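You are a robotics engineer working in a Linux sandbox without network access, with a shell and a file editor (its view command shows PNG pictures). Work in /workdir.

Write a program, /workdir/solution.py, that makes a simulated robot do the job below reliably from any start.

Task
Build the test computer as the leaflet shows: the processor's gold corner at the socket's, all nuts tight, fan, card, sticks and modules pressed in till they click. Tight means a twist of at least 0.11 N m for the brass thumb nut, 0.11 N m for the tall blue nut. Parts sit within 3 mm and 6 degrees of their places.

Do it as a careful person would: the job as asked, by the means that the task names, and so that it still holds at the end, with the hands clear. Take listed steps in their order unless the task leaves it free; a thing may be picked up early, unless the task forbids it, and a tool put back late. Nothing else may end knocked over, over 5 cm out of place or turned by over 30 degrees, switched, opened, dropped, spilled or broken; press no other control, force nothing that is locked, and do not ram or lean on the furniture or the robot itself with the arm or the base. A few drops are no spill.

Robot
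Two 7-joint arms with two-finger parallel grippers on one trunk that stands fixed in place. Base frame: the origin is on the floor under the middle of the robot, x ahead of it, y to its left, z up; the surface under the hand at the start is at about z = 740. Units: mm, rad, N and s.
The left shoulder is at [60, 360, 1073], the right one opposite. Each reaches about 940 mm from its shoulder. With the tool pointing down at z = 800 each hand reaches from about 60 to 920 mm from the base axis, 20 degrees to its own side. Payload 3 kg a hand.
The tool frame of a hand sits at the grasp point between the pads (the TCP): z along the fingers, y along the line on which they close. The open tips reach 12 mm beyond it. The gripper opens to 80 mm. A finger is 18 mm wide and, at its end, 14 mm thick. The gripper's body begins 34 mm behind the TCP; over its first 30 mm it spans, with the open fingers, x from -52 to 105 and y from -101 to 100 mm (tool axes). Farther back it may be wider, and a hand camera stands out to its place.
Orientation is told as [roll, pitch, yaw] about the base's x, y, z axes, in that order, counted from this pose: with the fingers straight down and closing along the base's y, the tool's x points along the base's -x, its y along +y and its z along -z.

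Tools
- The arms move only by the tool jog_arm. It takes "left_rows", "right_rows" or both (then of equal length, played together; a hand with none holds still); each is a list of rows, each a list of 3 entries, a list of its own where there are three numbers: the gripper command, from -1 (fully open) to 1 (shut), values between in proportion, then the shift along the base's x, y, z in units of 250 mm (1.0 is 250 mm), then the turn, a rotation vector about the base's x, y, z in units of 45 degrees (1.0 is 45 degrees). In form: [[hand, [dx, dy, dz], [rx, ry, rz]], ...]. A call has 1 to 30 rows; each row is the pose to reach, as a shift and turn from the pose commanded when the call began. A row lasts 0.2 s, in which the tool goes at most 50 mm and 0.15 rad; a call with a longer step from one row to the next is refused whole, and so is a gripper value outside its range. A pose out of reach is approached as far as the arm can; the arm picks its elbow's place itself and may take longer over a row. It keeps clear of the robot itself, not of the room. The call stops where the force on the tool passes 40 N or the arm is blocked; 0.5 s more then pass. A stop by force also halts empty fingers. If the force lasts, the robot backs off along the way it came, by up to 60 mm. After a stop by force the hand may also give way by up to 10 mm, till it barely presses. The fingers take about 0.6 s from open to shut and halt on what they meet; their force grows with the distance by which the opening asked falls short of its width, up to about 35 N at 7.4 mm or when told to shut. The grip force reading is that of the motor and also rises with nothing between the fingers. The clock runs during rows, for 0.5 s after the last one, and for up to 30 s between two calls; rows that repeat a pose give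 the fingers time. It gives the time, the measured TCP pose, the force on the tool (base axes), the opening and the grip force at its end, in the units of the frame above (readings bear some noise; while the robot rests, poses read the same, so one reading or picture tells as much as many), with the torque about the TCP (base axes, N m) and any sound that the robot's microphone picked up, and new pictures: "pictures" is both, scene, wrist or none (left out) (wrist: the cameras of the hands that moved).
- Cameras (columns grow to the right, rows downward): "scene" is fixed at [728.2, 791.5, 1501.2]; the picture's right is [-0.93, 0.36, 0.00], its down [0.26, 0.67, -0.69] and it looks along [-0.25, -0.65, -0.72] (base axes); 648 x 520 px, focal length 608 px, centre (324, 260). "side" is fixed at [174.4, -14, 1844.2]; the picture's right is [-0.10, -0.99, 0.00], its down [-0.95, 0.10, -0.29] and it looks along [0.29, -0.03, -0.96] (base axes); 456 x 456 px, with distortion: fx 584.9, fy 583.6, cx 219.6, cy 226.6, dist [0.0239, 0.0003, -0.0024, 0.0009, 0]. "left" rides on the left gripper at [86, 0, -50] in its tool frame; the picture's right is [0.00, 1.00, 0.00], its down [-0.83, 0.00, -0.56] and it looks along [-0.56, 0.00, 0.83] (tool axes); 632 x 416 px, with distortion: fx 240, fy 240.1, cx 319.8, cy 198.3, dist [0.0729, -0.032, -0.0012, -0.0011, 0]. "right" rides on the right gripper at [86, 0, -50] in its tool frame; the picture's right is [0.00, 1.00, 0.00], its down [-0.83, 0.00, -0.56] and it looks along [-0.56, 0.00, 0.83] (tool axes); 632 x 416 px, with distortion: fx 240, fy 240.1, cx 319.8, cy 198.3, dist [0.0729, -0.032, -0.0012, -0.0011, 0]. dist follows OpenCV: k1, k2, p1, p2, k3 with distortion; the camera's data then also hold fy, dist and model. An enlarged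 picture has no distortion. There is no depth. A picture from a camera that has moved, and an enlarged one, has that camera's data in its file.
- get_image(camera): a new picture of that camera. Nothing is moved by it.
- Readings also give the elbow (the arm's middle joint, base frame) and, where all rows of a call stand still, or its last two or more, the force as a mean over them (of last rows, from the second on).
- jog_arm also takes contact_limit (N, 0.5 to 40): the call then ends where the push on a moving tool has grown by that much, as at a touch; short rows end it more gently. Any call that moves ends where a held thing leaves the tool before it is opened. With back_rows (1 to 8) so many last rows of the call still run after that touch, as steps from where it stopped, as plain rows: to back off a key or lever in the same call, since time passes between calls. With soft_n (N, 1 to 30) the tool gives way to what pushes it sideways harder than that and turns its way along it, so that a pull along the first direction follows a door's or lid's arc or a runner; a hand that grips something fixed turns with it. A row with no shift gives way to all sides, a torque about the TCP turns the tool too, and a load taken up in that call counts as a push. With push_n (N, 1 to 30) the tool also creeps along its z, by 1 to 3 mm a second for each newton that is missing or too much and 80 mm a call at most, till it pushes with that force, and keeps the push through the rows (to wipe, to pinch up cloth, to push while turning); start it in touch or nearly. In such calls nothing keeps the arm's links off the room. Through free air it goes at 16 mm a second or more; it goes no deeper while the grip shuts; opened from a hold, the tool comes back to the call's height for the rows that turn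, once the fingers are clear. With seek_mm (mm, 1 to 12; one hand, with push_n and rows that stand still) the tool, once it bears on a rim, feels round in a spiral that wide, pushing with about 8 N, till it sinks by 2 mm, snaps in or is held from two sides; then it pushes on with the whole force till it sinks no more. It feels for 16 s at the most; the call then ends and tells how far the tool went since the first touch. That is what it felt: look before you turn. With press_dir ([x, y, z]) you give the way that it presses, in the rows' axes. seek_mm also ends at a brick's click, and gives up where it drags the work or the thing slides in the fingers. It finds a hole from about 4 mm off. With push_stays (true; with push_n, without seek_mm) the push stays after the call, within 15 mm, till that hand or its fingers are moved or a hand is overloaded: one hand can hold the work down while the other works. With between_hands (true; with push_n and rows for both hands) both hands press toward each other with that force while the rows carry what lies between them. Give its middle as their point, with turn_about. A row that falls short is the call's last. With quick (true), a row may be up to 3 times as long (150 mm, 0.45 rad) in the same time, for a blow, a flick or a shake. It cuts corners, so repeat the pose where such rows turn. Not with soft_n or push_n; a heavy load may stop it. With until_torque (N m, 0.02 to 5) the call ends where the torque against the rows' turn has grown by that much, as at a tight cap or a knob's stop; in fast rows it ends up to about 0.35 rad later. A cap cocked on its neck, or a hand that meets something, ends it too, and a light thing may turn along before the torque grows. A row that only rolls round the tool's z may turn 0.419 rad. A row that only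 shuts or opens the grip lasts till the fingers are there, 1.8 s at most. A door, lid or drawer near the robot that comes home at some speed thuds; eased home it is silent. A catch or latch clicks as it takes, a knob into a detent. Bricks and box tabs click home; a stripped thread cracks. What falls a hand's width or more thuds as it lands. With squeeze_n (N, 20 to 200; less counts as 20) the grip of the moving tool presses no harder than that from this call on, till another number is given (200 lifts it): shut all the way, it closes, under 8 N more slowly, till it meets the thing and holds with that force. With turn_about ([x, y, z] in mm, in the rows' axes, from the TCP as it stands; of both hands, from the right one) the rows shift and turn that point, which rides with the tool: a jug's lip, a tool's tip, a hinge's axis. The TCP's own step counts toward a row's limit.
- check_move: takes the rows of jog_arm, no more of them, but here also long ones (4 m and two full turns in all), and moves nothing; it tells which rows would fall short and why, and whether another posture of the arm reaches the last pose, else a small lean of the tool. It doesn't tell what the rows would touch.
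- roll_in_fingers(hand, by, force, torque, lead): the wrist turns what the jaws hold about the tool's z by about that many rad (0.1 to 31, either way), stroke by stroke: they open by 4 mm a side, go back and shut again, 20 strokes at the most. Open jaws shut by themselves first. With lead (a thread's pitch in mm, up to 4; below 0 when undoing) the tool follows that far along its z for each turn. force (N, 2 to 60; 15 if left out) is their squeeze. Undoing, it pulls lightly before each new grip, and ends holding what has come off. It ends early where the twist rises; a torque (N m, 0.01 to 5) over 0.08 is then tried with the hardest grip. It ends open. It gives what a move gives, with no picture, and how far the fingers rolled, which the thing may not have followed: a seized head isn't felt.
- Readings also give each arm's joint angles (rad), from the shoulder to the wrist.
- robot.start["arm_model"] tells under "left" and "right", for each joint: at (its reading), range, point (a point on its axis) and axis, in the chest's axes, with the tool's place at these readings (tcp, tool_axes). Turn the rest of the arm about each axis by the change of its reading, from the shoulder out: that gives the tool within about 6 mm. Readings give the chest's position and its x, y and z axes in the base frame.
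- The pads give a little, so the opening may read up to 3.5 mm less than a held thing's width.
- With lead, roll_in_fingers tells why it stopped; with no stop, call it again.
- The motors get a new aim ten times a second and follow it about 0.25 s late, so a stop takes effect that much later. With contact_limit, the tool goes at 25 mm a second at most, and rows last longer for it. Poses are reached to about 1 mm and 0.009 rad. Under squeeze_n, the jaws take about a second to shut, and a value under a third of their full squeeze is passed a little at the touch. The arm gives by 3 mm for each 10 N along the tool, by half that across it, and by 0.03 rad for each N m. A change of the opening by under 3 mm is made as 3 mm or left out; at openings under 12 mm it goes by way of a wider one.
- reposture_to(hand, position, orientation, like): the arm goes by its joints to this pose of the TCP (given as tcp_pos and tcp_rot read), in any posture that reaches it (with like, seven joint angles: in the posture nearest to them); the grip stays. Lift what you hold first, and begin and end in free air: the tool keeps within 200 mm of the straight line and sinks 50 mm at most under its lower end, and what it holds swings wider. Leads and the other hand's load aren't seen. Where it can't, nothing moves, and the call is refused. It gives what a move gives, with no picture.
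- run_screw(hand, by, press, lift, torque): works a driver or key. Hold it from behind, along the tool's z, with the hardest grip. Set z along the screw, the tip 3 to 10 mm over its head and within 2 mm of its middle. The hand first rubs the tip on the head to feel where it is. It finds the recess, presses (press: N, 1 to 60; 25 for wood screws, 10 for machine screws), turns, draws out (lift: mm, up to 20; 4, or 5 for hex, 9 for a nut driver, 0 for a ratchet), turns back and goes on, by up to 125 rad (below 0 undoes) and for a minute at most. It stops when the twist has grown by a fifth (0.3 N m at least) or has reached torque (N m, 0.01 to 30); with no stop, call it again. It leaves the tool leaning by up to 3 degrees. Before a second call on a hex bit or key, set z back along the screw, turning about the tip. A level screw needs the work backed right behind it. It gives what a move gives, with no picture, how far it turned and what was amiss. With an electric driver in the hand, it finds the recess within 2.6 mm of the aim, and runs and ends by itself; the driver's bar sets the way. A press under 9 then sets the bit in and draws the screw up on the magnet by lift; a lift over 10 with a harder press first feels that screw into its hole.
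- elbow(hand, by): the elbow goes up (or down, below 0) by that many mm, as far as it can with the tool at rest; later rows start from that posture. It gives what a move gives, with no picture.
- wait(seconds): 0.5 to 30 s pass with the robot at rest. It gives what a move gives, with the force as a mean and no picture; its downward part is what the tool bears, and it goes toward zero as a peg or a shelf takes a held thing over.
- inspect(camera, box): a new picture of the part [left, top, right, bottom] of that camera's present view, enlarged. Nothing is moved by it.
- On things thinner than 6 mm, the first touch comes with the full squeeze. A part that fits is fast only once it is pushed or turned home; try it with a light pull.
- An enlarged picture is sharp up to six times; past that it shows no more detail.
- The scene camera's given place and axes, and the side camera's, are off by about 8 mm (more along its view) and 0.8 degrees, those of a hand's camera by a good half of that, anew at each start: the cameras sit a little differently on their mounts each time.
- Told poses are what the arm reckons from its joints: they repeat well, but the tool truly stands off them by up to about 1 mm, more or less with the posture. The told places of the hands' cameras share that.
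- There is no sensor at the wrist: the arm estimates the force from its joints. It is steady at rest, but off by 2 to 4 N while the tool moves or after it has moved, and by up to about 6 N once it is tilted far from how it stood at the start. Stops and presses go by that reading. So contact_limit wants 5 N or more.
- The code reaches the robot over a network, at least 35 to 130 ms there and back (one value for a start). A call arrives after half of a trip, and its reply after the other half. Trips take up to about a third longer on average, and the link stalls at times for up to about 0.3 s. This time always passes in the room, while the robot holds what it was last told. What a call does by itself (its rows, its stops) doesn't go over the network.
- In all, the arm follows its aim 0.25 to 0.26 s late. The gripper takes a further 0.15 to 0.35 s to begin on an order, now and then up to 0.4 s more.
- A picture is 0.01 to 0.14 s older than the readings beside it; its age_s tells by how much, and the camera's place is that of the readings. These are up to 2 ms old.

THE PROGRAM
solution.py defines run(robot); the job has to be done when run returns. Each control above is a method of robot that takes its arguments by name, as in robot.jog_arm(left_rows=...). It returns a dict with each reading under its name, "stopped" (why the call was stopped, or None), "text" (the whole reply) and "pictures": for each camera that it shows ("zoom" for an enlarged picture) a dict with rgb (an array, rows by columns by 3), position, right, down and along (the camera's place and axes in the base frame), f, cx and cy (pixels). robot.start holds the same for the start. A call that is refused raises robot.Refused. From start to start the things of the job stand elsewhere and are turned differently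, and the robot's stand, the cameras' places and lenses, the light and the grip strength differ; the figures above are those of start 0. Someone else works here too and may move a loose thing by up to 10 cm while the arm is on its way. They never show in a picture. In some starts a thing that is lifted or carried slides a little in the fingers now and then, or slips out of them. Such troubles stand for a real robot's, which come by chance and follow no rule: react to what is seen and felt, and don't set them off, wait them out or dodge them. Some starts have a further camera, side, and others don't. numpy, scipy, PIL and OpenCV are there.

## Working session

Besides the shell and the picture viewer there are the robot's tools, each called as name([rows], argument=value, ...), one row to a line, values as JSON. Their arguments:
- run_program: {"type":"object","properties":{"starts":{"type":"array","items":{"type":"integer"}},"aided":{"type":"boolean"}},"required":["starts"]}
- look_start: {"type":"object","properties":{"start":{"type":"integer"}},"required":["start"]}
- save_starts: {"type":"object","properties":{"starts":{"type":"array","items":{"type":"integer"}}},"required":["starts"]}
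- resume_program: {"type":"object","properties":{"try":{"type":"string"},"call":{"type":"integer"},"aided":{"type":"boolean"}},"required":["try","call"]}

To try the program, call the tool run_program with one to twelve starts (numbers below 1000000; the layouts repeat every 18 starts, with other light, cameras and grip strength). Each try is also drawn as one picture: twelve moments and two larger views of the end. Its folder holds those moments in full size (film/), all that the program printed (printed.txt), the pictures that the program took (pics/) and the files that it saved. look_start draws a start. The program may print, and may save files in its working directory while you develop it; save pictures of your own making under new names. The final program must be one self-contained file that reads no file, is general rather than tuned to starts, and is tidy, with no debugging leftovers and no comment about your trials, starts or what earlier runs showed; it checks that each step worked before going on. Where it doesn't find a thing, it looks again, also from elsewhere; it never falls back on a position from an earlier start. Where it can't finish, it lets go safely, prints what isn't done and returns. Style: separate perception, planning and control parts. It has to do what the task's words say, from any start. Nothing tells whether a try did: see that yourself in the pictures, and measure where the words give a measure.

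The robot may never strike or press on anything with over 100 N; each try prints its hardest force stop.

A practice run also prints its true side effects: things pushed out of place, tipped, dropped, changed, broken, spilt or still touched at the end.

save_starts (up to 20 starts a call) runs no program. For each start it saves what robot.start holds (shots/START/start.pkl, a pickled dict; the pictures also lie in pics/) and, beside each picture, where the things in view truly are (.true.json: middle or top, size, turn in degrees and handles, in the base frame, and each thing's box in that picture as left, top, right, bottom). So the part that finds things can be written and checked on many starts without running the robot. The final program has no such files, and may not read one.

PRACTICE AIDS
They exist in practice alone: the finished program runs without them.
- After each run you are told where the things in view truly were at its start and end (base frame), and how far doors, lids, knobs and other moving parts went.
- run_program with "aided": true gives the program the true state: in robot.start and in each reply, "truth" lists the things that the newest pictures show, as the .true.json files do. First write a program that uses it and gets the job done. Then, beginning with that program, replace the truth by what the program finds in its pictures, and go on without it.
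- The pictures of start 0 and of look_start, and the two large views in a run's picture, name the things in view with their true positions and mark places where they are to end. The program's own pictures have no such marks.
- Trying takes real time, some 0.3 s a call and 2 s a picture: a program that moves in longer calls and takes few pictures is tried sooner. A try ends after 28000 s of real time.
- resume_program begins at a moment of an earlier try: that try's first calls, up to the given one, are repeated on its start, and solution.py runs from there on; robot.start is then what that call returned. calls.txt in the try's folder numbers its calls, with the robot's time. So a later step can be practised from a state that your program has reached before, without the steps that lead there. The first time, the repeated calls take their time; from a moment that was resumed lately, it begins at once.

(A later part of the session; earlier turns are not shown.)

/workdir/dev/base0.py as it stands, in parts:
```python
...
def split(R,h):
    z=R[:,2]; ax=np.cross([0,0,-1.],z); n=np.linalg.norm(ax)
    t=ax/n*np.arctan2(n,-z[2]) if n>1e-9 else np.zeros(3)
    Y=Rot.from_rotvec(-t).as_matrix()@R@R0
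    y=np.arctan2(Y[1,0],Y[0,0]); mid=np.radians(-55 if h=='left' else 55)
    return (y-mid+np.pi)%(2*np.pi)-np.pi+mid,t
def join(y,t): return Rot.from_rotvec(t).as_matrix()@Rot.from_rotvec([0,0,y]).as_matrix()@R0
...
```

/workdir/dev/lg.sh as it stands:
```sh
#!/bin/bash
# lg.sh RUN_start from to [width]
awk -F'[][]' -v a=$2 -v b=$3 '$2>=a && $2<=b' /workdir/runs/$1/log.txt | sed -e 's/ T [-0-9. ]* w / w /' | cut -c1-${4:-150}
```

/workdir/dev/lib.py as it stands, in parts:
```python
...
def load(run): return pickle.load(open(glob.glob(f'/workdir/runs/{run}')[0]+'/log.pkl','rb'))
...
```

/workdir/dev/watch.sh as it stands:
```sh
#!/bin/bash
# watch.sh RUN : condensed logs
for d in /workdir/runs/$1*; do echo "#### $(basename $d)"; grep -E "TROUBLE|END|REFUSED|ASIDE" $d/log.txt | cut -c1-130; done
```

run_program(starts=[90,91,92,93,94,95,96,97], aided=true)

```text
start 90: the program ran to its end; ended at 1508 s after 820 calls; force stops 0; side effects: none; picture: runs/024_start90/film.png
truly, at the start (base frame, mm): small mainboard middle [594.0, 415.0, 769.0], turned 40.0 degrees; orange board spacer middle [519.0, 255.0, 747.0], turned 14.0 degrees; orange board spacer middle [687.0, 189.0, 747.0], turned -91.0 degrees; orange board spacer middle [483.0, 198.0, 747.0], turned 45.0 degrees; small processor middle [573.0, -160.0, 757.0], turned -90.0 degrees; heat sink middle [474.0, -277.0, 755.0], turned -102.0 degrees; brass thumb nut middle [549.0, 182.0, 747.0], turned 173.0 degrees; brass thumb nut middle [439.0, 43.0, 747.0], turned -76.0 degrees; brass thumb nut middle [458.0, 105.0, 747.0], turned 125.0 degrees; brass thumb nut middle [499.0, 10.0, 747.0], turned 23.0 degrees; tall blue nut middle [430.0, -81.0, 749.0], turned -16.0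 degrees; tall blue nut middle [448.0, -34.0, 749.0], turned -148.0 degrees; white sink fan middle [564.0, -283.0, 752.0], turned 117.0 degrees; blue memory stick middle [717.0, -285.0, 762.0], turned -90.0 degrees; blue memory stick middle [675.0, -285.0, 762.0], turned -90.0 degrees; green network card middle [675.0, -152.0, 776.0], turned -90.0 degrees
truly, at the end (base frame, mm): small mainboard middle [625.0, 29.0, 797.0], turned -89.0 degrees; orange board spacer middle [700.0, 125.0, 775.0], turned 59.0 degrees; orange board spacer middle [702.0, -67.0, 775.0], turned -63.0 degrees; orange board spacer middle [550.0, -68.0, 775.0], turned 0.0 degrees; small processor middle [626.0, 11.0, 790.0], turned -89.0 degrees; heat sink middle [626.0, 11.0, 808.0], turned -89.0 degrees; brass thumb nut middle [700.0, 125.0, 791.0], turned 161.0 degrees; brass thumb nut middle [702.0, -67.0, 791.0], turned -94.0 degrees; brass thumb nut middle [550.0, -68.0, 791.0], turned 72.0 degrees; brass thumb nut middle [548.0, 124.0, 791.0], turned -83.0 degrees; tall blue nut middle [626.0, -39.0, 817.0], turned -72.0 degrees; tall blue nut middle [625.0, 61.0, 817.0], turned -62.0 degrees; white sink fan middle [626.0, 11.0, 827.0], turned -179.0 degrees; blue memory stick middle [580.0, 11.0, 803.0], turned -89.0 degrees; blue memory stick middle [672.0, 11.0, 803.0], turned -89.0 degrees; green network card middle [625.0, 104.0, 817.0], turned -89.0 degrees
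Trouble: the right hand did not arrive: out of reach.
Trouble: the right hand did not arrive: out of reach.
Trouble: the right hand did not arrive: out of reach.
Trouble: the left hand did not arrive: out of reach.
Trouble: the left hand did not arrive: out of reach.
Trouble: the right hand did not arrive: out of reach.
Trouble: the left hand did not arrive: out of reach.
Trouble: the left hand did not arrive: out of reach.
Trouble: the left hand did not arrive: out of reach.
Trouble: the left hand did not arrive: out of reach.
Trouble: the left hand did not arrive: out of reach.
Trouble: the right hand did not arrive: out of reach.
Stopped: the right hand did not arrive: out of reach.
Not done: red module, purple module, yellow module

start 91: the program ran to its end; ended at 1512 s after 808 calls; force stops 0; side effects: none; picture: runs/024_start91/film.png
truly, at the start (base frame, mm): small mainboard middle [542.0, 294.0, 772.0], turned 114.0 degrees; orange board spacer middle [570.0, 160.0, 747.0], turned 84.0 degrees; orange board spacer middle [439.0, 121.0, 747.0], turned 81.0 degrees; small processor middle [573.0, -210.0, 757.0], turned -90.0 degrees; heat sink middle [548.0, -500.0, 755.0], turned 69.0 degrees; brass thumb nut middle [447.0, 271.0, 747.0], turned 149.0 degrees; brass thumb nut middle [469.0, 164.0, 747.0], turned -169.0 degrees; brass thumb nut middle [464.0, 20.0, 747.0], turned 5.0 degrees; brass thumb nut middle [506.0, 41.0, 747.0], turned -32.0 degrees; tall blue nut middle [466.0, -64.0, 755.0], turned -110.0 degrees; tall blue nut middle [462.0, -150.0, 749.0], turned 85.0 degrees; white sink fan middle [572.0, -297.0, 752.0], turned -81.0 degrees; blue memory stick middle [717.0, -335.0, 762.0], turned -90.0 degrees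; blue memory stick middle [675.0, -335.0, 762.0], turned -90.0 degrees; green network card middle [675.0, -202.0, 776.0], turned -90.0 degrees; yellow power module middle [623.0, -370.0, 764.0], turned -90.0 degrees
truly, at the end (base frame, mm): small mainboard middle [603.0, -114.0, 801.0], turned -54.0 degrees; orange board spacer middle [607.0, 7.0, 775.0], turned 149.0 degrees; orange board spacer middle [598.0, -238.0, 781.0], turned 149.0 degrees; orange board spacer middle [720.0, -147.0, 775.0], turned 41.0 degrees; orange board spacer middle [485.0, -82.0, 781.0], turned 180.0 degrees; small processor middle [613.0, -129.0, 794.0], turned -54.0 degrees; heat sink middle [614.0, -129.0, 811.0], turned -54.0 degrees; brass thumb nut middle [598.0, -237.0, 798.0], turned 78.0 degrees; brass thumb nut middle [485.0, -82.0, 798.0], turned -162.0 degrees; brass thumb nut middle [607.0, 8.0, 792.0], turned -17.0 degrees; brass thumb nut middle [721.0, -147.0, 792.0], turned 33.0 degrees; tall blue nut middle [585.0, -88.0, 820.0], turned -85.0 degrees; tall blue nut middle [644.0, -169.0, 820.0], turned 71.0 degrees; white sink fan middle [615.0, -129.0, 830.0], turned 36.0 degrees; blue memory stick middle [577.0, -156.0, 808.0], turned -54.0 degrees; blue memory stick middle [651.0, -102.0, 805.0], turned -54.0 degrees
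Trouble: the fan slipped out of the fingers.
Trouble: the right hand did not arrive: out of reach.
Trouble: the right hand did not arrive: out of reach.
Trouble: the right hand did not arrive: out of reach.
Trouble: the right hand did not arrive: out of reach.
Trouble: the purple module slipped out of the fingers.
Trouble: no purple module can be brought to its place.
Trouble: no purple module can be brought to its place.
Trouble: no purple module can be brought to its place.
Trouble: no purple module can be brought to its place.
Trouble: no purple module can be brought to its place.
Trouble: no purple module can be brought to its place.
Trouble: no purple module can be brought to its place.
Trouble: no purple module can be brought to its place.
Stopped: no purple module can be brought to its place.
Not done: purple module, yellow module

start 92: the program ran to its end; ended at 1271 s after 650 calls; force stops 0; side effects: none; picture: runs/024_start92/film.png
truly, at the start (base frame, mm): small mainboard middle [699.0, 326.0, 770.0], turned -81.0 degrees; orange board spacer middle [495.0, 168.0, 747.0], turned -155.0 degrees; orange board spacer middle [468.0, 384.0, 747.0], turned 166.0 degrees; orange board spacer middle [430.0, 31.0, 747.0], turned 138.0 degrees; orange board spacer middle [515.0, 222.0, 747.0], turned -162.0 degrees; small processor middle [574.0, -211.0, 757.0], turned -85.0 degrees; heat sink middle [464.0, -296.0, 755.0], turned 179.0 degrees; brass thumb nut middle [559.0, 161.0, 747.0], turned -106.0 degrees; brass thumb nut middle [485.0, 51.0, 747.0], turned -118.0 degrees; brass thumb nut middle [428.0, -22.0, 747.0], turned -108.0 degrees; brass thumb nut middle [484.0, 102.0, 747.0], turned -95.0 degrees; tall blue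 nut middle [499.0, -122.0, 749.0], turned -102.0 degrees; tall blue nut middle [482.0, -179.0, 749.0], turned 131.0 degrees; white sink fan middle [571.0, -314.0, 752.0], turned -86.0 degrees; blue memory stick middle [717.0, -335.0, 762.0], turned -90.0 degrees; blue memory stick middle [675.0, -335.0, 762.0], turned -90.0 degrees
truly, at the end (base frame, mm): small mainboard middle [623.0, -21.0, 797.0], turned -91.0 degrees; orange board spacer middle [698.0, -118.0, 775.0], turned 114.0 degrees; orange board spacer middle [545.0, -116.0, 775.0], turned 74.0 degrees; orange board spacer middle [700.0, 74.0, 775.0], turned -177.0 degrees; orange board spacer middle [548.0, 76.0, 775.0], turned -177.0 degrees; small processor middle [622.0, -40.0, 790.0], turned -91.0 degrees; heat sink middle [623.0, -39.0, 808.0], turned -91.0 degrees; brass thumb nut middle [700.0, 74.0, 791.0], turned -106.0 degrees; brass thumb nut middle [698.0, -118.0, 791.0], turned 111.0 degrees; brass thumb nut middle [548.0, 75.0, 791.0], turned -139.0 degrees; brass thumb nut middle [546.0, -117.0, 791.0], turned -143.0 degrees; tall blue nut middle [622.0, -89.0, 817.0], turned -95.0 degrees; tall blue nut middle [623.0, 11.0, 817.0], turned -74.0 degrees; white sink fan middle [623.0, -39.0, 827.0], turned -1.0 degrees; blue memory stick middle [722.0, -337.0, 771.0], turned -89.0 degrees; blue memory stick middle [675.0, -44.0, 805.0], turned -90.0 degrees
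Trouble: the brass nut is not where it was.
Trouble: the memory stick is not in its place.
Trouble: the memory stick is not in its place.
Trouble: the fingers did not get the memory stick.
Trouble: the right hand did not arrive: out of reach.
Trouble: no memory stick can be brought to its place.
Trouble: no memory stick can be brought to its place.
Trouble: no memory stick can be brought to its place.
Trouble: no memory stick can be brought to its place.
Trouble: no memory stick can be brought to its place.
Trouble: no memory stick can be brought to its place.
Stopped: no memory stick can be brought to its place.
Not done: memory stick, memory stick, network card, red module, purple module, yellow module

start 93: the program ran to its end; ended at 1532 s after 819 calls; force stops 0; side effects: none; picture: runs/024_start93/film.png
truly, at the start (base frame, mm): small mainboard middle [484.0, 242.0, 771.0], turned -10.0 degrees; orange board spacer middle [677.0, 195.0, 747.0], turned 171.0 degrees; orange board spacer middle [553.0, 365.0, 747.0], turned -87.0 degrees; orange board spacer middle [407.0, 341.0, 747.0], turned -119.0 degrees; small processor middle [523.0, -210.0, 757.0], turned -90.0 degrees; heat sink middle [417.0, -283.0, 755.0], turned -41.0 degrees; brass thumb nut middle [443.0, 108.0, 747.0], turned -78.0 degrees; brass thumb nut middle [457.0, 69.0, 747.0], turned -96.0 degrees; brass thumb nut middle [409.0, 60.0, 747.0], turned -56.0 degrees; brass thumb nut middle [455.0, -9.0, 747.0], turned 113.0 degrees; tall blue nut middle [448.0, -56.0, 755.0], turned -68.0 degrees; tall blue nut middle [422.0, -146.0, 749.0], turned 171.0 degrees; white sink fan middle [520.0, -300.0, 752.0], turned -90.0 degrees; blue memory stick middle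 [667.0, -335.0, 762.0], turned -90.0 degrees; blue memory stick middle [625.0, -335.0, 762.0], turned -90.0 degrees; green network card middle [625.0, -202.0, 776.0], turned -90.0 degrees
truly, at the end (base frame, mm): small mainboard middle [575.0, -20.0, 797.0], turned -90.0 degrees; orange board spacer middle [651.0, -116.0, 775.0], turned -114.0 degrees; orange board spacer middle [652.0, 76.0, 775.0], turned -42.0 degrees; orange board spacer middle [499.0, 76.0, 775.0], turned -147.0 degrees; orange board spacer middle [499.0, -115.0, 775.0], turned 167.0 degrees; small processor middle [575.0, -38.0, 790.0], turned -90.0 degrees; heat sink middle [576.0, -38.0, 808.0], turned 90.0 degrees; brass thumb nut middle [651.0, -116.0, 791.0], turned -179.0 degrees; brass thumb nut middle [500.0, 77.0, 791.0], turned 150.0 degrees; brass thumb nut middle [652.0, 76.0, 791.0], turned -95.0 degrees; brass thumb nut middle [499.0, -115.0, 791.0], turned 101.0 degrees; tall blue nut middle [576.0, 12.0, 817.0], turned -151.0 degrees; tall blue nut middle [575.0, -88.0, 817.0], turned -107.0 degrees; white sink fan middle [576.0, -38.0, 827.0], turned 0.0 degrees; blue memory stick middle [621.0, -38.0, 803.0], turned -90.0 degrees; blue memory stick middle [529.0, -37.0, 803.0], turned -90.0 degrees
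Trouble: the fingers did not get the spacer.
Trouble: the spacer is not where it was.
Trouble: the right hand did not arrive: out of reach.
The computer is built.

start 94: the program ran to its end; ended at 766 s after 433 calls; force stops 0; side effects: none; picture: runs/024_start94/film.png
truly, at the start (base frame, mm): small mainboard middle [658.0, 381.0, 772.0], turned 160.0 degrees; orange board spacer middle [674.0, 184.0, 747.0], turned 101.0 degrees; orange board spacer middle [560.0, 169.0, 747.0], turned 20.0 degrees; orange board spacer middle [482.0, 265.0, 747.0], turned -75.0 degrees; orange board spacer middle [807.0, 385.0, 747.0], turned -117.0 degrees; small processor middle [623.0, -160.0, 757.0], turned -90.0 degrees; heat sink middle [513.0, -330.0, 755.0], turned 109.0 degrees; brass thumb nut middle [601.0, 200.0, 747.0], turned -174.0 degrees; brass thumb nut middle [511.0, 39.0, 747.0], turned -104.0 degrees; brass thumb nut middle [499.0, 175.0, 747.0], turned -56.0 degrees; brass thumb nut middle [560.0, 98.0, 747.0], turned -101.0 degrees; tall blue nut middle [466.0, 41.0, 749.0], turned 121.0 degrees; tall blue nut middle [524.0, -103.0, 749.0], turned -9.0 degrees; white sink fan middle [622.0, -226.0, 752.0], turned -98.0 degrees; blue memory stick middle [767.0, -285.0, 762.0], turned -90.0 degrees; blue memory stick middle [725.0, -285.0, 762.0], turned -90.0 degrees
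truly, at the end (base frame, mm): small mainboard middle [676.0, 30.0, 798.0], turned -91.0 degrees; orange board spacer middle [598.0, -65.0, 775.0], turned 85.0 degrees; orange board spacer middle [750.0, -66.0, 775.0], turned -85.0 degrees; orange board spacer middle [600.0, 127.0, 775.0], turned -136.0 degrees; orange board spacer middle [752.0, 125.0, 775.0], turned -70.0 degrees; small processor middle [623.0, -160.0, 757.0], turned -90.0 degrees; heat sink middle [513.0, -330.0, 755.0], turned 109.0 degrees; brass thumb nut middle [752.0, 125.0, 791.0], turned 163.0 degrees; brass thumb nut middle [750.0, -67.0, 791.0], turned -114.0 degrees; brass thumb nut middle [473.0, 200.0, 747.0], turned -143.0 degrees; brass thumb nut middle [598.0, -65.0, 796.0], turned 144.0 degrees; tall blue nut middle [466.0, 41.0, 749.0], turned 121.0 degrees; tall blue nut middle [524.0, -103.0, 749.0], turned -9.0 degrees; white sink fan middle [622.0, -226.0, 752.0], turned -98.0 degrees; blue memory stick middle [767.0, -285.0, 762.0], turned -90.0 degrees; blue memory stick middle [725.0, -285.0, 762.0], turned -90.0 degrees
Trouble: the brass nut is not in its place.
Trouble: the left hand did not arrive: out of reach.
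Trouble: the brass nut slipped out of the fingers.
Trouble: the left hand did not arrive: out of reach.
Trouble: the left hand did not arrive: out of reach.
Trouble: the left hand did not arrive: out of reach.
Trouble: the brass nut slipped out of the fingers.
Trouble: no brass nut can be brought to its place.
Trouble: no brass nut can be brought to its place.
Trouble: no brass nut can be brought to its place.
Stopped: no brass nut can be brought to its place.
Not done: brass nut, brass nut, processor, heat sink, blue nut, blue nut, fan, memory stick, memory stick, network card, red module, purple module, yellow module

start 95: the program ran to its end; ended at 1118 s after 602 calls; force stops 0; side effects: none; picture: runs/024_start95/film.png
truly, at the start (base frame, mm): small mainboard middle [582.0, 303.0, 768.0], turned -161.0 degrees; orange board spacer middle [637.0, 204.0, 747.0], turned -93.0 degrees; orange board spacer middle [557.0, 412.0, 747.0], turned -145.0 degrees; orange board spacer middle [524.0, 385.0, 747.0], turned 165.0 degrees; orange board spacer middle [610.0, 451.0, 747.0], turned -9.0 degrees; small processor middle [623.0, -160.0, 757.0], turned -90.0 degrees; heat sink middle [510.0, -237.0, 755.0], turned 11.0 degrees; brass thumb nut middle [471.0, 164.0, 747.0], turned 177.0 degrees; brass thumb nut middle [466.0, 128.0, 747.0], turned -54.0 degrees; brass thumb nut middle [519.0, 82.0, 747.0], turned 77.0 degrees; brass thumb nut middle [535.0, 15.0, 747.0], turned -90.0 degrees; tall blue nut middle [502.0, -46.0, 749.0], turned 39.0 degrees; tall blue nut middle [510.0, -99.0, 749.0], turned 34.0 degrees; white sink fan middle [620.0, -250.0, 752.0], turned -90.0 degrees; blue memory stick middle [767.0, -285.0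, 762.0], turned -90.0 degrees; blue memory stick middle [725.0, -285.0, 762.0], turned -90.0 degrees
truly, at the end (base frame, mm): small mainboard middle [674.0, 34.0, 797.0], turned -91.0 degrees; orange board spacer middle [750.0, 128.0, 775.0], turned -35.0 degrees; orange board spacer middle [596.0, -61.0, 775.0], turned -175.0 degrees; orange board spacer middle [599.0, 131.0, 775.0], turned 105.0 degrees; orange board spacer middle [748.0, -64.0, 775.0], turned 168.0 degrees; small processor middle [753.0, -520.0, 743.0], turned -28.0 degrees; heat sink middle [510.0, -237.0, 755.0], turned 11.0 degrees; brass thumb nut middle [598.0, 131.0, 791.0], turned 174.0 degrees; brass thumb nut middle [596.0, -61.0, 791.0], turned -91.0 degrees; brass thumb nut middle [748.0, -63.0, 791.0], turned -46.0 degrees; brass thumb nut middle [750.0, 129.0, 791.0], turned -141.0 degrees; tall blue nut middle [502.0, -46.0, 749.0], turned 39.0 degrees; tall blue nut middle [510.0, -99.0, 749.0], turned 34.0 degrees; white sink fan middle [620.0, -250.0, 752.0], turned -90.0 degrees; blue memory stick middle [767.0, -285.0, 762.0], turned -90.0 degrees; blue memory stick middle [725.0, -285.0, 762.0], turned -90.0 degrees
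Trouble: the brass nut slipped out of the fingers.
Trouble: the processor is not in its place.
Trouble: no processor can be brought to its place.
Trouble: no processor can be brought to its place.
Trouble: no processor can be brought to its place.
Trouble: no processor can be brought to its place.
Trouble: no processor can be brought to its place.
Trouble: no processor can be brought to its place.
Trouble: no processor can be brought to its place.
Trouble: no processor can be brought to its place.
Trouble: no processor can be brought to its place.
Stopped: no processor can be brought to its place.
Not done: processor, heat sink, blue nut, blue nut, fan, memory stick, memory stick, network card, red module, purple module, yellow module

start 96: the program ran to its end; ended at 971 s after 538 calls; force stops 0; side effects: none; picture: runs/024_start96/film.png
truly, at the start (base frame, mm): small mainboard middle [454.0, 246.0, 765.0], turned 89.0 degrees; orange board spacer middle [568.0, 76.0, 747.0], turned 127.0 degrees; orange board spacer middle [404.0, 114.0, 747.0], turned 77.0 degrees; orange board spacer middle [669.0, 200.0, 747.0], turned -137.0 degrees; orange board spacer middle [383.0, 6.0, 747.0], turned -43.0 degrees; small processor middle [523.0, -260.0, 757.0], turned -90.0 degrees; heat sink middle [408.0, -328.0, 755.0], turned 125.0 degrees; brass thumb nut middle [504.0, 94.0, 747.0], turned 163.0 degrees; brass thumb nut middle [457.0, 48.0, 747.0], turned -26.0 degrees; brass thumb nut middle [446.0, -36.0, 747.0], turned -86.0 degrees; brass thumb nut middle [415.0, 43.0, 747.0], turned -1.0 degrees; tall blue nut middle [451.0, -181.0, 749.0], turned -45.0 degrees; tall blue nut middle [365.0, -121.0, 749.0], turned 76.0 degrees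; white sink fan middle [524.0, -376.0, 752.0], turned -93.0 degrees; blue memory stick middle [667.0, -385.0, 762.0], turned -90.0 degrees; blue memory stick middle [625.0, -385.0, 762.0], turned -90.0 degrees
truly, at the end (base frame, mm): small mainboard middle [574.0, -72.0, 797.0], turned -90.0 degrees; orange board spacer middle [650.0, -168.0, 775.0], turned 81.0 degrees; orange board spacer middle [499.0, 25.0, 775.0], turned 64.0 degrees; orange board spacer middle [651.0, 24.0, 775.0], turned -120.0 degrees; orange board spacer middle [498.0, -167.0, 775.0], turned -60.0 degrees; small processor middle [576.0, -89.0, 792.0], turned -94.0 degrees; heat sink middle [408.0, -328.0, 755.0], turned 125.0 degrees; brass thumb nut middle [651.0, 24.0, 791.0], turned 149.0 degrees; brass thumb nut middle [650.0, -168.0, 791.0], turned -159.0 degrees; brass thumb nut middle [498.0, -167.0, 791.0], turned -35.0 degrees; brass thumb nut middle [499.0, 25.0, 791.0], turned -52.0 degrees; tall blue nut middle [451.0, -181.0, 749.0], turned -45.0 degrees; tall blue nut middle [365.0, -121.0, 749.0], turned 76.0 degrees; white sink fan middle [524.0, -376.0, 752.0], turned -93.0 degrees; blue memory stick middle [667.0, -385.0, 762.0], turned -90.0 degrees; blue memory stick middle [625.0, -385.0, 762.0], turned -90.0 degrees
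Trouble: the processor is not in its place.
Trouble: no processor can be brought to its place.
Trouble: no processor can be brought to its place.
Trouble: no processor can be brought to its place.
Trouble: no processor can be brought to its place.
Trouble: no processor can be brought to its place.
Trouble: no processor can be brought to its place.
Trouble: no processor can be brought to its place.
Trouble: no processor can be brought to its place.
Trouble: no processor can be brought to its place.
Stopped: no processor can be brought to its place.
Not done: processor, heat sink, blue nut, blue nut, fan, memory stick, memory stick, network card, red module, purple module, yellow module

start 97: the program ran to its end; ended at 708 s after 372 calls; force stops 1, the hardest at 40 N; side effects: none; picture: runs/024_start97/film.png
truly, at the start (base frame, mm): small mainboard middle [517.0, 312.0, 768.0], turned -110.0 degrees; orange board spacer middle [399.0, 89.0, 747.0], turned -153.0 degrees; orange board spacer middle [693.0, 225.0, 747.0], turned -109.0 degrees; orange board spacer middle [546.0, 96.0, 747.0], turned -30.0 degrees; small processor middle [528.0, -259.0, 757.0], turned -84.0 degrees; heat sink middle [411.0, -292.0, 755.0], turned -85.0 degrees; brass thumb nut middle [389.0, -23.0, 747.0], turned 42.0 degrees; brass thumb nut middle [392.0, 23.0, 747.0], turned -103.0 degrees; brass thumb nut middle [449.0, 27.0, 747.0], turned -25.0 degrees; brass thumb nut middle [417.0, -87.0, 747.0], turned -72.0 degrees; tall blue nut middle [462.0, -149.0, 749.0], turned 35.0 degrees; tall blue nut middle [404.0, -156.0, 749.0], turned 90.0 degrees; white sink fan middle [495.0, -368.0, 752.0], turned 77.0 degrees; blue memory stick middle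 [667.0, -385.0, 762.0], turned -90.0 degrees; blue memory stick middle [625.0, -385.0, 762.0], turned -90.0 degrees; green network card middle [625.0, -252.0, 776.0], turned -90.0 degrees
truly, at the end (base frame, mm): small mainboard middle [577.0, -73.0, 797.0], turned -91.0 degrees; orange board spacer middle [502.0, 24.0, 775.0], turned -139.0 degrees; orange board spacer middle [653.0, 23.0, 775.0], turned -95.0 degrees; orange board spacer middle [499.0, -168.0, 775.0], turned 160.0 degrees; orange board spacer middle [652.0, -168.0, 775.0], turned -119.0 degrees; small processor middle [528.0, -259.0, 757.0], turned -84.0 degrees; heat sink middle [411.0, -292.0, 755.0], turned -85.0 degrees; brass thumb nut middle [502.0, 24.0, 791.0], turned 14.0 degrees; brass thumb nut middle [652.0, -169.0, 791.0], turned 126.0 degrees; brass thumb nut middle [481.0, -4.0, 751.0], turned 101.0 degrees; brass thumb nut middle [654.0, 23.0, 791.0], turned 7.0 degrees; tall blue nut middle [462.0, -149.0, 749.0], turned 35.0 degrees; tall blue nut middle [404.0, -156.0, 749.0], turned 90.0 degrees; white sink fan middle [495.0, -368.0, 752.0], turned 77.0 degrees; blue memory stick middle [667.0, -385.0, 762.0], turned -90.0 degrees; blue memory stick middle [625.0, -385.0, 762.0], turned -90.0 degrees
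Trouble: the brass nut slipped out of the fingers.
Trouble: no brass nut can be brought to its place.
Trouble: no brass nut can be brought to its place.
Trouble: no brass nut can be brought to its place.
Trouble: no brass nut can be brought to its place.
Trouble: no brass nut can be brought to its place.
Trouble: no brass nut can be brought to its place.
Trouble: no brass nut can be brought to its place.
Trouble: no brass nut can be brought to its place.
Trouble: no brass nut can be brought to its place.
Stopped: no brass nut can be brought to its place.
Not done: brass nut, processor, heat sink, blue nut, blue nut, fan, memory stick, memory stick, network card, red module, purple module, yellow module
```

```bash
cd /workdir; sed -i 's/| cut -c1-130/| grep -v "can be brought" | cut -c1-110/' dev/watch.sh; dev/watch.sh 024 | sed 's/TROUBLE the//'
```

```text
#### 024_start90
[124] TRANSFER mainboard left 2.6 (569,394,772 y-50 p-8) -> (832,407,756 y0 p-4) ASIDE [ 0. 32. 15.5]
[512] TRANSFER blue nut right 35.6 (458,-28,753 y32 p5) -> (465,135,753 y-240 p5) ASIDE [-2.9 0. 27.7]
[629]  right hand did not arrive: out of reach
[690]  right hand did not arrive: out of reach
[722]  right hand did not arrive: out of reach
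[733]  left hand did not arrive: out of reach
[743]  left hand did not arrive: out of reach
[754]  right hand did not arrive: out of reach
[765]  left hand did not arrive: out of reach
[775]  left hand did not arrive: out of reach
[785]  left hand did not arrive: out of reach
[795]  left hand did not arrive: out of reach
[807]  left hand did not arrive: out of reach
[820] END sim 1508 real 2142 cpu 136
#### 024_start91
[103] TRANSFER mainboard left 2.8 (555,266,775 y24 p-3) -> (693,451,756 y-90 p4) ASIDE [ 0. 32. 15.5]
[626]  fan slipped out of the fingers
[681]  right hand did not arrive: out of reach
[735]  right hand did not arrive: out of reach
[744]  right hand did not arrive: out of reach
[785]  right hand did not arrive: out of reach
[801]  purple module slipped out of the fingers
[808] END sim 1512 real 2096 cpu 91
#### 024_start92
[233]  brass nut is not where it was
[478] TRANSFER blue nut left 41.3 (496,-123,758 y-192 p2) -> (453,-107,758 y-150 p2) ASIDE [-9. 0.3 15.5]
[592]  memory stick is not in its place
[616]  memory stick is not in its place
[624]  fingers did not get the memory stick
[643]  right hand did not arrive: out of reach
[650] END sim 1271 real 1693 cpu 151
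#### 024_start93
[98]  fingers did not get the spacer
[104]  spacer is not where it was
[127] TRANSFER mainboard left 2.5 (506,314,782 y-10 p11) -> (751,464,765 y-30 p12) ASIDE [ 74.5 -10. 25. ]
[546] TRANSFER blue nut right 35.9 (433,-147,753 y-9 p2) -> (414,85,753 y-240 p2) ASIDE [-3. 0. 27.5]
[670]  right hand did not arrive: out of reach
[774] TRANSFER yellow module right 46.4 (475,-462,754 y41 p10) -> (414,69,754 y-240 p10) ASIDE [-7.4 0. 29.3]
[819] END sim 1532 real 2091 cpu 172
#### 024_start94
[301]  brass nut is not in its place
[320]  left hand did not arrive: out of reach
[336]  brass nut slipped out of the fingers
[360]  left hand did not arrive: out of reach
[384]  left hand did not arrive: out of reach
[408]  left hand did not arrive: out of reach
[425]  brass nut slipped out of the fingers
[433] END sim 766 real 785 cpu 80
#### 024_start95
[376]  brass nut slipped out of the fingers
[451]  processor is not in its place
[602] END sim 1118 real 1306 cpu 101
#### 024_start96
[386]  processor is not in its place
[538] END sim 971 real 1026 cpu 87
#### 024_start97
[126] TRANSFER mainboard left 1.7 (527,343,766 y-20 p6) -> (734,402,756 y0 p8) ASIDE [ 0. 32. 15.5]
[254]  brass nut slipped out of the fingers
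[372] END sim 708 real 783 cpu 72
```

View /workdir/runs/024_start93/film.png

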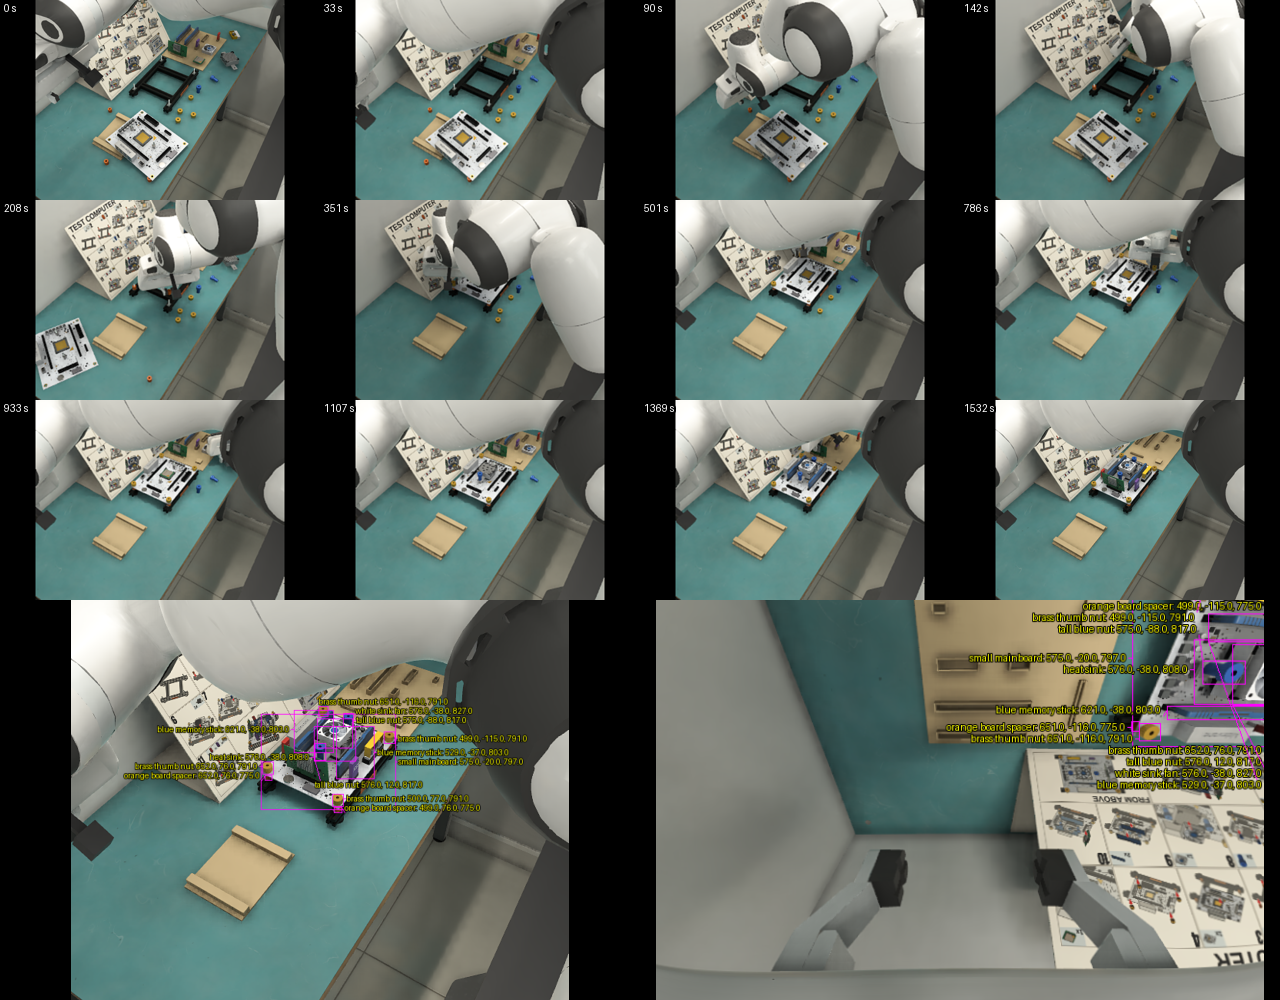

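```bash
cd /workdir; dev/lg.sh 024_start90 618 632 130; echo; dev/lg.sh 024_start90 712 744 130
```

```text
[618] r  6r g15  > 670.7 63.5 883.7 | 0.0 0.9 90.4 | F 0 -0 0 w 14.7 E -227 1222 
[620] seated v176 memory stick 0.87 [ 0.3 0.2 1. -0.2 -0.1 -0.2]
[620] == memory stick 2 sim 1184 real 1594 cpu 129
[621] r  13r g0  > 671.3 4.6 874.5 | 0.0 0.1 0.4 | F 1 1 0 w 0.0 E -226 1255 
[624] build v178 True 0.78 [624.89 28.51 783.23 -0.02 -0.02 0.41] d [-0.1 0.77]
[625] r  3r g0  > 671.1 4.4 840.0 | 0.0 0.2 0.6 | F 0 1 -1 w 0.0 E -221 1239 
[626] r  5r g0 contact=6 > 671.3 4.6 833.2 | 0.0 0.1 0.6 | F 1 2 1 w 0.0 E -220 1235 row 5: TOUCH
[627] r  8r g0 push_n=30 > 671.4 4.5 832.1 | 0.0 -0.2 0.6 | F -12 -7 31 w 0.0 E -219 1234 heard: snap
[628] r  2r g0  > 671.4 4.5 832.2 | 0.0 0.0 0.6 | F -3 -2 13 w 0.0 E -219 1235 
[629] r  6r g40  > 670.9 4.5 890.7 | 0.0 0.0 0.6 | F -0 -1 1 w 40.0 E -228 1262 
[629] TROUBLE the right hand did not arrive: out of reach
[629] == memory stick 1 sim 1197 real 1613 cpu 129
[629] TRANSFER memory stick right 1.8 (717,-233,773 y90 p0) -> (579,62,816 y-270 p0) PLACE [ 0. 52. 28.]
[630] r  15r g31  > 717.2 -233.1 838.5 | -0.2 -0.1 89.7 | F 1 2 -1 w 31.0 E -350 1268 
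[632] again v179 memory stick True 0.72 d [ 0.3 -0.3 0. ] [0. 0. 0.]

[712] seated v201 red module 0.48 [ 0.2 0.7 -2.7 1.4 -0.7 0.3]
[712] == red module 1 sim 1319 real 1842 cpu 132
[713] r  26r g0  > 695.1 76.1 884.8 | 0.1 -5.0 0.5 | F 0 2 -2 w 0.0 E -190 1211 
[716] build v203 True 0.77 [624.71 28.95 783.23 -0.02 -0.02 0.59] d [-1.37 -0.03]
[717] r  3r g0  > 693.7 75.3 854.0 | 0.0 -5.0 0.7 | F 2 2 0 w 0.0 E -187 1200 
[718] r  6r g0 contact=6 > 693.6 75.2 843.6 | 0.0 -5.0 0.7 | F 0 -0 1 w 0.0 E -186 1195 row 6: TOUCH
[719] r  8r g0 push_n=30 > 697.4 76.1 842.9 | 0.2 -6.1 0.8 | F -2 -6 30 w 0.0 E -185 1192 
[720] r  8r g0 push_n=30 > 697.4 76.1 842.9 | 0.2 -6.1 0.7 | F -2 -6 29 w 0.0 E -185 1192 
[721] r  2r g0  > 695.9 75.9 843.0 | 0.1 -5.7 0.7 | F 2 -2 15 w 0.0 E -186 1193 
[722] r  6r g40  > 693.3 75.8 897.3 | -0.1 -5.0 0.7 | F 1 0 -1 w 40.0 E -192 1218 
[722] TROUBLE the right hand did not arrive: out of reach
[722] == red module 1 sim 1336 real 1872 cpu 133
[723] r  12r g40  > 619.4 -360.0 1040.6 | 0.2 0.0 0.0 | F -0 1 -0 w 40.0 E -357 1383 
[724] l  11r g0  > 695.2 76.6 885.1 | -0.2 -0.2 0.4 | F 0 -1 3 w 0.0 E 234 1272 
[727] build v205 True 0.81 [625.3 28.22 783.23 -0.02 -0.02 0.76] d [ 0.59 -0.73]
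[728] l  3r g0  > 694.9 74.1 854.0 | -0.2 -0.1 0.5 | F 0 2 2 w 0.0 E 229 1257 
[729] l  6r g0 contact=6 > 695.5 73.9 844.7 | -0.2 -0.1 0.4 | F -0 1 3 w 0.0 E 228 1253 row 6: TOUCH
[730] l  8r g0 push_n=30 > 699.1 73.8 844.0 | -0.2 -0.9 0.9 | F -3 3 31 w 0.0 E 227 1250 
[731] l  8r g0 push_n=30 > 699.4 73.8 843.9 | -0.3 -1.0 0.9 | F -0 2 30 w 0.0 E 227 1250 
[732] l  2r g0  > 697.3 73.9 844.3 | -0.2 -0.5 1.0 | F 1 0 15 w 0.0 E 228 1252 
[733] l  6r g40  > 694.8 74.9 900.6 | 0.0 -0.1 0.9 | F 0 -0 0 w 40.0 E 237 1277 
[733] TROUBLE the left hand did not arrive: out of reach
[733] == red module 1 sim 1355 real 1905 cpu 133
[734] l  26r g0  > 695.6 74.6 884.8 | -0.2 0.3 -179.5 | F -0 2 1 w 0.0 E 303 1265 
[737] build v207 True 0.79 [626.19 28.15 783.23 -0.02 -0.02 0.64] d [ 0.9 -0.07]
[738] l  3r g0  > 696.2 74.2 854.2 | -0.2 0.3 -179.2 | F 1 1 2 w 0.0 E 300 1250 
[739] l  6r g0 contact=6 > 695.8 74.6 844.8 | 0.2 0.1 -179.2 | F 0 1 5 w 0.0 E 301 1246 row 6: TOUCH
[740] l  8r g0 push_n=30 > 699.4 74.3 843.9 | 0.3 0.9 -179.2 | F -2 5 30 w 0.0 E 300 1244 
[741] l  8r g0 push_n=30 > 699.7 74.3 843.9 | 0.3 0.9 -179.2 | F -1 4 30 w 0.0 E 300 1244 
[742] l  2r g0  > 697.8 74.4 844.5 | 0.3 0.5 -179.2 | F 1 2 13 w 0.0 E 301 1245 
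[743] l  6r g40  > 695.7 74.9 902.5 | 0.1 0.0 -179.7 | F -2 0 1 w 40.0 E 306 1271 
[743] TROUBLE the left hand did not arrive: out of reach
[743] == red module 1 sim 1372 real 1935 cpu 133
[744] l  26r g40  > 620.1 479.8 1040.7 | -0.1 0.1 0.1 | F 0 1 2 w 40.0 E 382 1379 
```

```bash
cd /workdir; dev/lg.sh 024_start90 691 711 150; for s in 91 93; do grep -E "TRANSFER (red|purple|yellow|net|fan|mem)|push_n|seated.*(red|purp|yel|net|fan|mem)|height (red|purp|yel|net|fan|mem)" runs/024_start$s/log.txt | sed -e 's/ T [-0-9. ]* w / w /' -e 's/ E [-0-9]* [0-9]* / /' | cut -c1-150; echo; done
```

```text
[691] r  15r g42  > 566.3 -340.0 845.4 | 0.1 4.1 0.3 | F 1 0 -1 w 40.0 E -354 1351 
[693] again v196 red module True 0.65 d [ 0.6 -0.2 0. ] [ 0. 0. -0.]
[694] r  3r g26  > 566.3 -340.1 806.1 | 0.1 4.1 0.3 | F 1 2 -0 w 25.9 E -353 1333 
[695] r  6r g26 contact=10 > 566.8 -340.2 779.9 | 0.1 4.1 0.3 | F 0 0 1 w 25.9 E -353 1319 
[696] r  3r g0  > 566.9 -340.2 780.0 | 0.1 4.1 0.3 | F 0 1 1 w 17.9 E -353 1319 
[698] sight v197 red module 0.79 [-0.9 -0. 0.6 -0. -0.2 0.1]
[699] r  4r g0  > 566.9 -340.4 795.8 | 0.1 4.1 0.3 | F -0 0 -1 w 17.9 E -353 1327 
[700] r  28r g0  > 684.5 43.1 877.5 | -0.9 3.4 166.2 | F 1 -1 -1 w 17.9 E -260 1221 
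[701] r  5r g0  > 694.9 75.0 862.6 | 0.0 4.5 -179.5 | F -0 0 0 w 17.9 E -238 1186 
[703] sight v198 red module 0.7 [-1.9 0.5 1.3 -0.2 2.1 0. ]
[705] build v200 True 0.76 [626.07 28.97 783.23 -0.02 -0.02 0.54] d [1.06 0.55]
[706] r  3r g0  > 697.2 75.5 834.8 | 0.0 1.9 -179.4 | F -1 1 0 w 17.9 E -232 1162 
[707] r  5r g0 contact=6 > 698.5 75.9 825.5 | -0.2 2.0 -179.4 | F 0 2 4 w 17.9 E -231 1156 
[707] height red module 2.4 xy [0.8 0.4]
[708] r  2r g0 push_n=30 seek_mm=3 > 698.2 75.7 822.6 | -0.1 1.9 -179.4 | F 0 1 0 w 17.9 E -230 1154 the right went: [-0.2, -0.2, -3.0] | row 2: SANK/
[708] height red module -0.4 xy [0.5 0.1]
[709] r  3r g26  > 698.2 75.7 823.1 | -0.1 1.9 -179.4 | F -0 1 2 w 25.9 E -230 1154 
[710] r  6r g26  > 698.9 75.5 887.2 | -0.1 1.9 -179.4 | F 1 -1 -1 w 25.9 E -235 1185 
[614] TRANSFER fan right 1.2 (572,-296,760 y9 p4) -> (624,-37,835 y90 p4) PLACE [ 0. 0. 15.]
[631] TRANSFER fan right 11.7 (583,-315,763 y-29 p-8) -> (624,-37,838 y90 p-8) PLACE [ 0. -0.4 18. ]
[647] height fan 1.9 xy [0. 0.3]
[648] r  2r g0 push_n=30 seek_mm=3 > 624.1 -36.7 836.9 | 0.0 -8.1 89.4 | F 1 1 1 w 49.2 the right went: [-0.4, -0.3, -1.1] | heard: snap | row 2: SANK
[648] height fan -0.4 xy [-0.1 0.1]
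[652] seated v169 fan 0.8 [-0.4 -0.4 0.4 0. 0. -0.3]
[652] TRANSFER memory stick right 3.0 (674,-283,779 y90 p0) -> (671,15,822 y90 p0) PLACE [ 0. 52. 34.]
[668] height memory stick -1.7 xy [-0. -0.2]
[672] seated v175 memory stick 0.84 [ 0.5 -0. 0.7 -0.3 -0.5 -0.2]
[679] r  8r g0 push_n=30 > 670.8 -42.3 832.5 | 0.1 -0.3 -0.2 | F -10 -6 30 w 0.0 heard: snap
[681] TRANSFER memory stick right 1.8 (716,-283,773 y-270 p0) -> (578,16,816 y90 p0) PLACE [ 0. 52. 28.]
[700] height memory stick 5.4 xy [ 0.5 -0.5]
[701] r  2r g0 push_n=8 seek_mm=3 > 578.8 15.2 814.9 | 0.3 1.1 89.2 | F 0 -3 2 w 6.7 the right went: [-0.4, -1.8, -3.9] | row 2: SANK/HELD
[701] height memory stick 1.1 xy [-0.1 -1.8]
[705] seated v184 memory stick 0.89 [ 0.1 0.1 0.6 -0.2 -0.3 0.1]
[712] r  8r g0 push_n=30 > 578.4 -42.0 832.6 | 0.1 -0.2 -0.8 | F -9 -5 29 w 0.0 heard: snap
[716] seated v187 memory stick 0.69 [ 0.6 0. -1.1 0.3 -0.3 0.2]
[716] TRANSFER network card right 1.5 (676,-203,795 y0 p0) -> (625,56,839 y-0 p0) PLACE [ 0. 0. 50.]
[732] height network card 4.7 xy [0.2 0. ]
[733] r  2r g0 push_n=30 seek_mm=3 > 626.5 55.0 838.2 | 0.3 -0.5 -0.8 | F 7 9 5 w 13.7 the right went: [1.6, -0.8, -3.4]
[733] height network card 1.2 xy [ 1.3 -0.3]
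[742] r  8r g0 push_n=30 > 624.6 59.6 861.5 | -0.5 -0.3 89.7 | F -7 -1 30 w 0.0 heard: snap
[744] TRANSFER red module right 1.7 (566,-390,780 y-0 p4) -> (694,27,824 y-0 p4) PLACE [ 0. 0. 35.]
[760] height red module 6.2 xy [-0.3 -0.1]
[761] r  2r g0 push_n=30 seek_mm=3 > 694.6 28.5 820.8 | -1.9 4.6 -0.2 | F 1 0 1 w 18.1 the right went: [1.4, 1.3, -6.4] | heard: snap | row 2: SANK/HE
[761] height red module -0.2 xy [0.9 0.2]
[765] seated v200 red module 0.53 [-0.1 -0.8 1.3 0.7 -0.2 1.7]
[765] TRANSFER purple module right 1.0 (622,-290,784 y-0 p0) -> (554,12,827 y-0 p0) PLACE [ 0. 0. 39.]
[790] TRANSFER purple module right 2.3 (558,-98,827 y23 p0) -> (554,12,830 y-180 p-0) PLACE [ 0. 0. 42.]

[360] r  2r g0 push_n=8 seek_mm=3 > 499.2 76.6 806.1 | -0.4 0.8 89.4 | F 1 3 2 w 17.6 the right went: [-2.0, -2.3, -5.4] | row 2: SANK/HELD
[614] TRANSFER fan right 1.2 (520,-300,760 y-0 p4) -> (576,-38,835 y90 p4) PLACE [ 0. 0. 15.]
[630] height fan 1.4 xy [ 0.5 -0.1]
[631] r  2r g0 push_n=30 seek_mm=3 > 575.7 -38.1 834.0 | -0.1 3.8 90.5 | F -1 1 -0 w 49.3 the right went: [-0.3, -0.3, -1.2] | heard: snap | row 2: SA
[631] height fan 0.1 xy [ 0.5 -0.5]
[635] seated v181 fan 0.79 [ 0.4 -0.6 0.6 0.1 0.1 0.7]
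[635] TRANSFER memory stick right 3.0 (667,-283,779 y-270 p0) -> (622,14,822 y90 p-0) PLACE [ 0. 52. 34.]
[657] height memory stick 0.7 xy [0.6 0.1]
[661] seated v189 memory stick 0.84 [ 0.4 0.1 1. -0.4 0.2 0.1]
[668] r  8r g0 push_n=30 > 621.1 -44.1 832.5 | 0.1 -0.3 -0.6 | F -11 -7 30 w 0.0 heard: snap
[670] TRANSFER memory stick right 2.0 (625,-283,773 y-270 p0) -> (529,15,815 y90 p-0) PLACE [ 0. 52. 28.]
[686] height memory stick 0.9 xy [ 0.6 -0.1]
[690] seated v197 memory stick 0.91 [ 0.1 0.1 0.7 -0. 0.5 -0.2]
[697] r  8r g0 push_n=30 > 528.9 -43.0 832.2 | -0.1 -0.3 -0.1 | F -9 -5 29 w 0.0 heard: snap
[701] seated v200 memory stick 0.65 [ 0.4 -0.2 -0.4 0.1 0.3 0.3]
[701] TRANSFER network card right 1.6 (626,-203,795 y-0 p0) -> (576,55,839 y-0 p-0) PLACE [ 0. 0. 50.]
[720] height network card 6.9 xy [0.6 0.3]
[721] r  2r g0 push_n=30 seek_mm=3 > 577.4 56.4 837.3 | -1.8 2.9 -0.5 | F 0 0 0 w 13.6 the right went: [2.5, 1.6, -6.8] | heard: snap | row 2: SANK/HE
[721] height network card 0.2 xy [2.8 0.2]
[725] seated v207 network card 0.61 [-0.6 0. 3.4 -2.2 1. -0.2]
[725] TRANSFER red module right 1.6 (517,-390,780 y0 p0) -> (645,26,824 y-0 p-0) PLACE [ 0. 0. 35.]
[749] height red module 3.8 xy [0.6 0.1]
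[750] r  2r g0 push_n=30 seek_mm=3 > 642.8 26.3 820.9 | 0.0 -4.0 -0.6 | F -0 2 -0 w 17.9 the right went: [0.3, 0.0, -4.9] | heard: snap | row 2: SANK/
[750] height red module -1.7 xy [ 1. -0.2]
[754] seated v215 red module 0.62 [ 0.7 -0.6 -4.2 0. -1. -0.4]
[754] TRANSFER purple module right 1.2 (572,-290,784 y0 p4) -> (505,11,826 y-0 p4) PLACE [ 0. 0. 39.]
[770] height purple module -0.0 xy [-1.1 0. ]
[774] seated v221 purple module 0.84 [-0. -0.3 0.3 -0.1 0. 0. ]
[774] TRANSFER yellow module right 46.4 (475,-462,754 y41 p10) -> (414,69,754 y-240 p10) ASIDE [-7.4 0. 29.3]
[788] height yellow module -0.2 xy [-0. -0.3]
[792] TRANSFER yellow module right 26.7 (411,74,754 y-240 p46) -> (498,-63,826 y-0 p-44) PLACE [-7.3 0. 35.6]
[810] height yellow module 6.0 xy [1.3 0.5]
[811] r  2r g0 push_n=30 seek_mm=3 > 495.9 -63.0 821.6 | -0.1 -45.1 -0.1 | F 1 2 -1 w 49.0 the right went: [-0.4, 0.3, -6.3] | heard: snap | row 2: SA
[811] height yellow module -0.1 xy [1.3 0.5]
[815] seated v231 yellow module 0.57 [-0.3 0.2 0.2 -0.7 1.6 -1.3]
```

```bash
cd /workdir; ls shots | tr '\n' ' '; ls shots/0 shots/0/pics; python3 - <<'EOF'
import json,glob
for n in sorted(int(x.split('/')[-1]) for x in glob.glob('/workdir/shots/*')):
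    T={}
    for f in glob.glob(f'/workdir/shots/{n}/pics/*.true.json'):
        d=json.load(open(f)); d=d if isinstance(d,list) else d.get('things',d)
        for t in d:
            T[(t['name'],tuple(t.get('middle',[0])))]=t
    if n==0: print([t for k,t in T.items() if 'red' in k[0] or 'purple' in k[0]])
    print(n,' '.join(f"{k[0].split()[0][:3]}:{t['middle'][2]:.0f}/{t.get('turn',t.get('turn_deg'))}" for k,t in sorted(T.items()) if any(w in k[0] for w in('red','purple','yellow','stick','card','processor'))))
EOF
```

```text
0 1 10 11 12 13 14 15 16 17 2 3 4 5 6 7 8 9 shots/0:
pics
start.pkl

shots/0/pics:
000_left.json
000_left.png
000_left.true.json
000_right.json
000_right.png
000_right.true.json
000_scene.json
000_scene.png
000_scene.true.json
000_side.json
000_side.png
000_side.true.json
[]Traceback (most recent call last):
  File "<stdin>", line 9, in <module>
  File "<stdin>", line 9, in <genexpr>
KeyError: 'middle'
```

```bash
cd /workdir; head -c 700 shots/0/pics/000_right.true.json; python3 - <<'EOF'
import json,glob,pickle
for s in range(90,98):
    T={}
    for f in sorted(glob.glob(f'/workdir/runs/024_start{s}/views/*.pkl')):
        d=pickle.load(open(f,'rb'))
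        for t in d['truth'] or []:
            if any(w in t['name'] for w in('red','purple','yellow','card')): T.setdefault(t['name'],(f[-7:-4],{k:v for k,v in t.items() if k not in('name',)}))
    print(s,[(k,v[0],[x for kk,x in v[1].items() if kk.startswith(('mid','turn'))]) for k,v in T.items()])
EOF
```

```text
{"time_s": 0.0, "things": [{"name": "small mainboard", "centre": [594.0, 414.0, 769.0], "size": [212.0, 170.0, 31.0], "yaw": 40.0, "tilt": 6, "foot_top_z": [740.0, 797.0], "box": [664, 41, 693, 155]}, {"name": "orange board spacer", "centre": [519.0, 255.0, 747.0], "size": [14.0, 14.0, 14.0], "yaw": 14.0, "tilt": 0, "foot_top_z": [740.0, 754.0], "box": [650, 2, 665, 23]}, {"name": "orange board spacer", "centre": [687.0, 189.0, 747.0], "size": [14.0, 14.0, 14.0], "yaw": -91.0, "tilt": 0, "foot_top_z": [740.0, 754.0], "box": [560, 120, 577, 131]}, {"name": "orange board spacer", "centre": [483.0, 198.0, 747.0], "size": [14.0, 14.0, 14.0], "yaw": 45.0, "tilt": 0, "foot_top_z": [740.0, 754.0], 90 [('green network card', '001', [])]
91 [('green network card', '001', []), ('yellow power module', '001', [])]
92 []
93 [('green network card', '001', [])]
94 []
95 []
96 []
97 [('green network card', '001', [])]
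```

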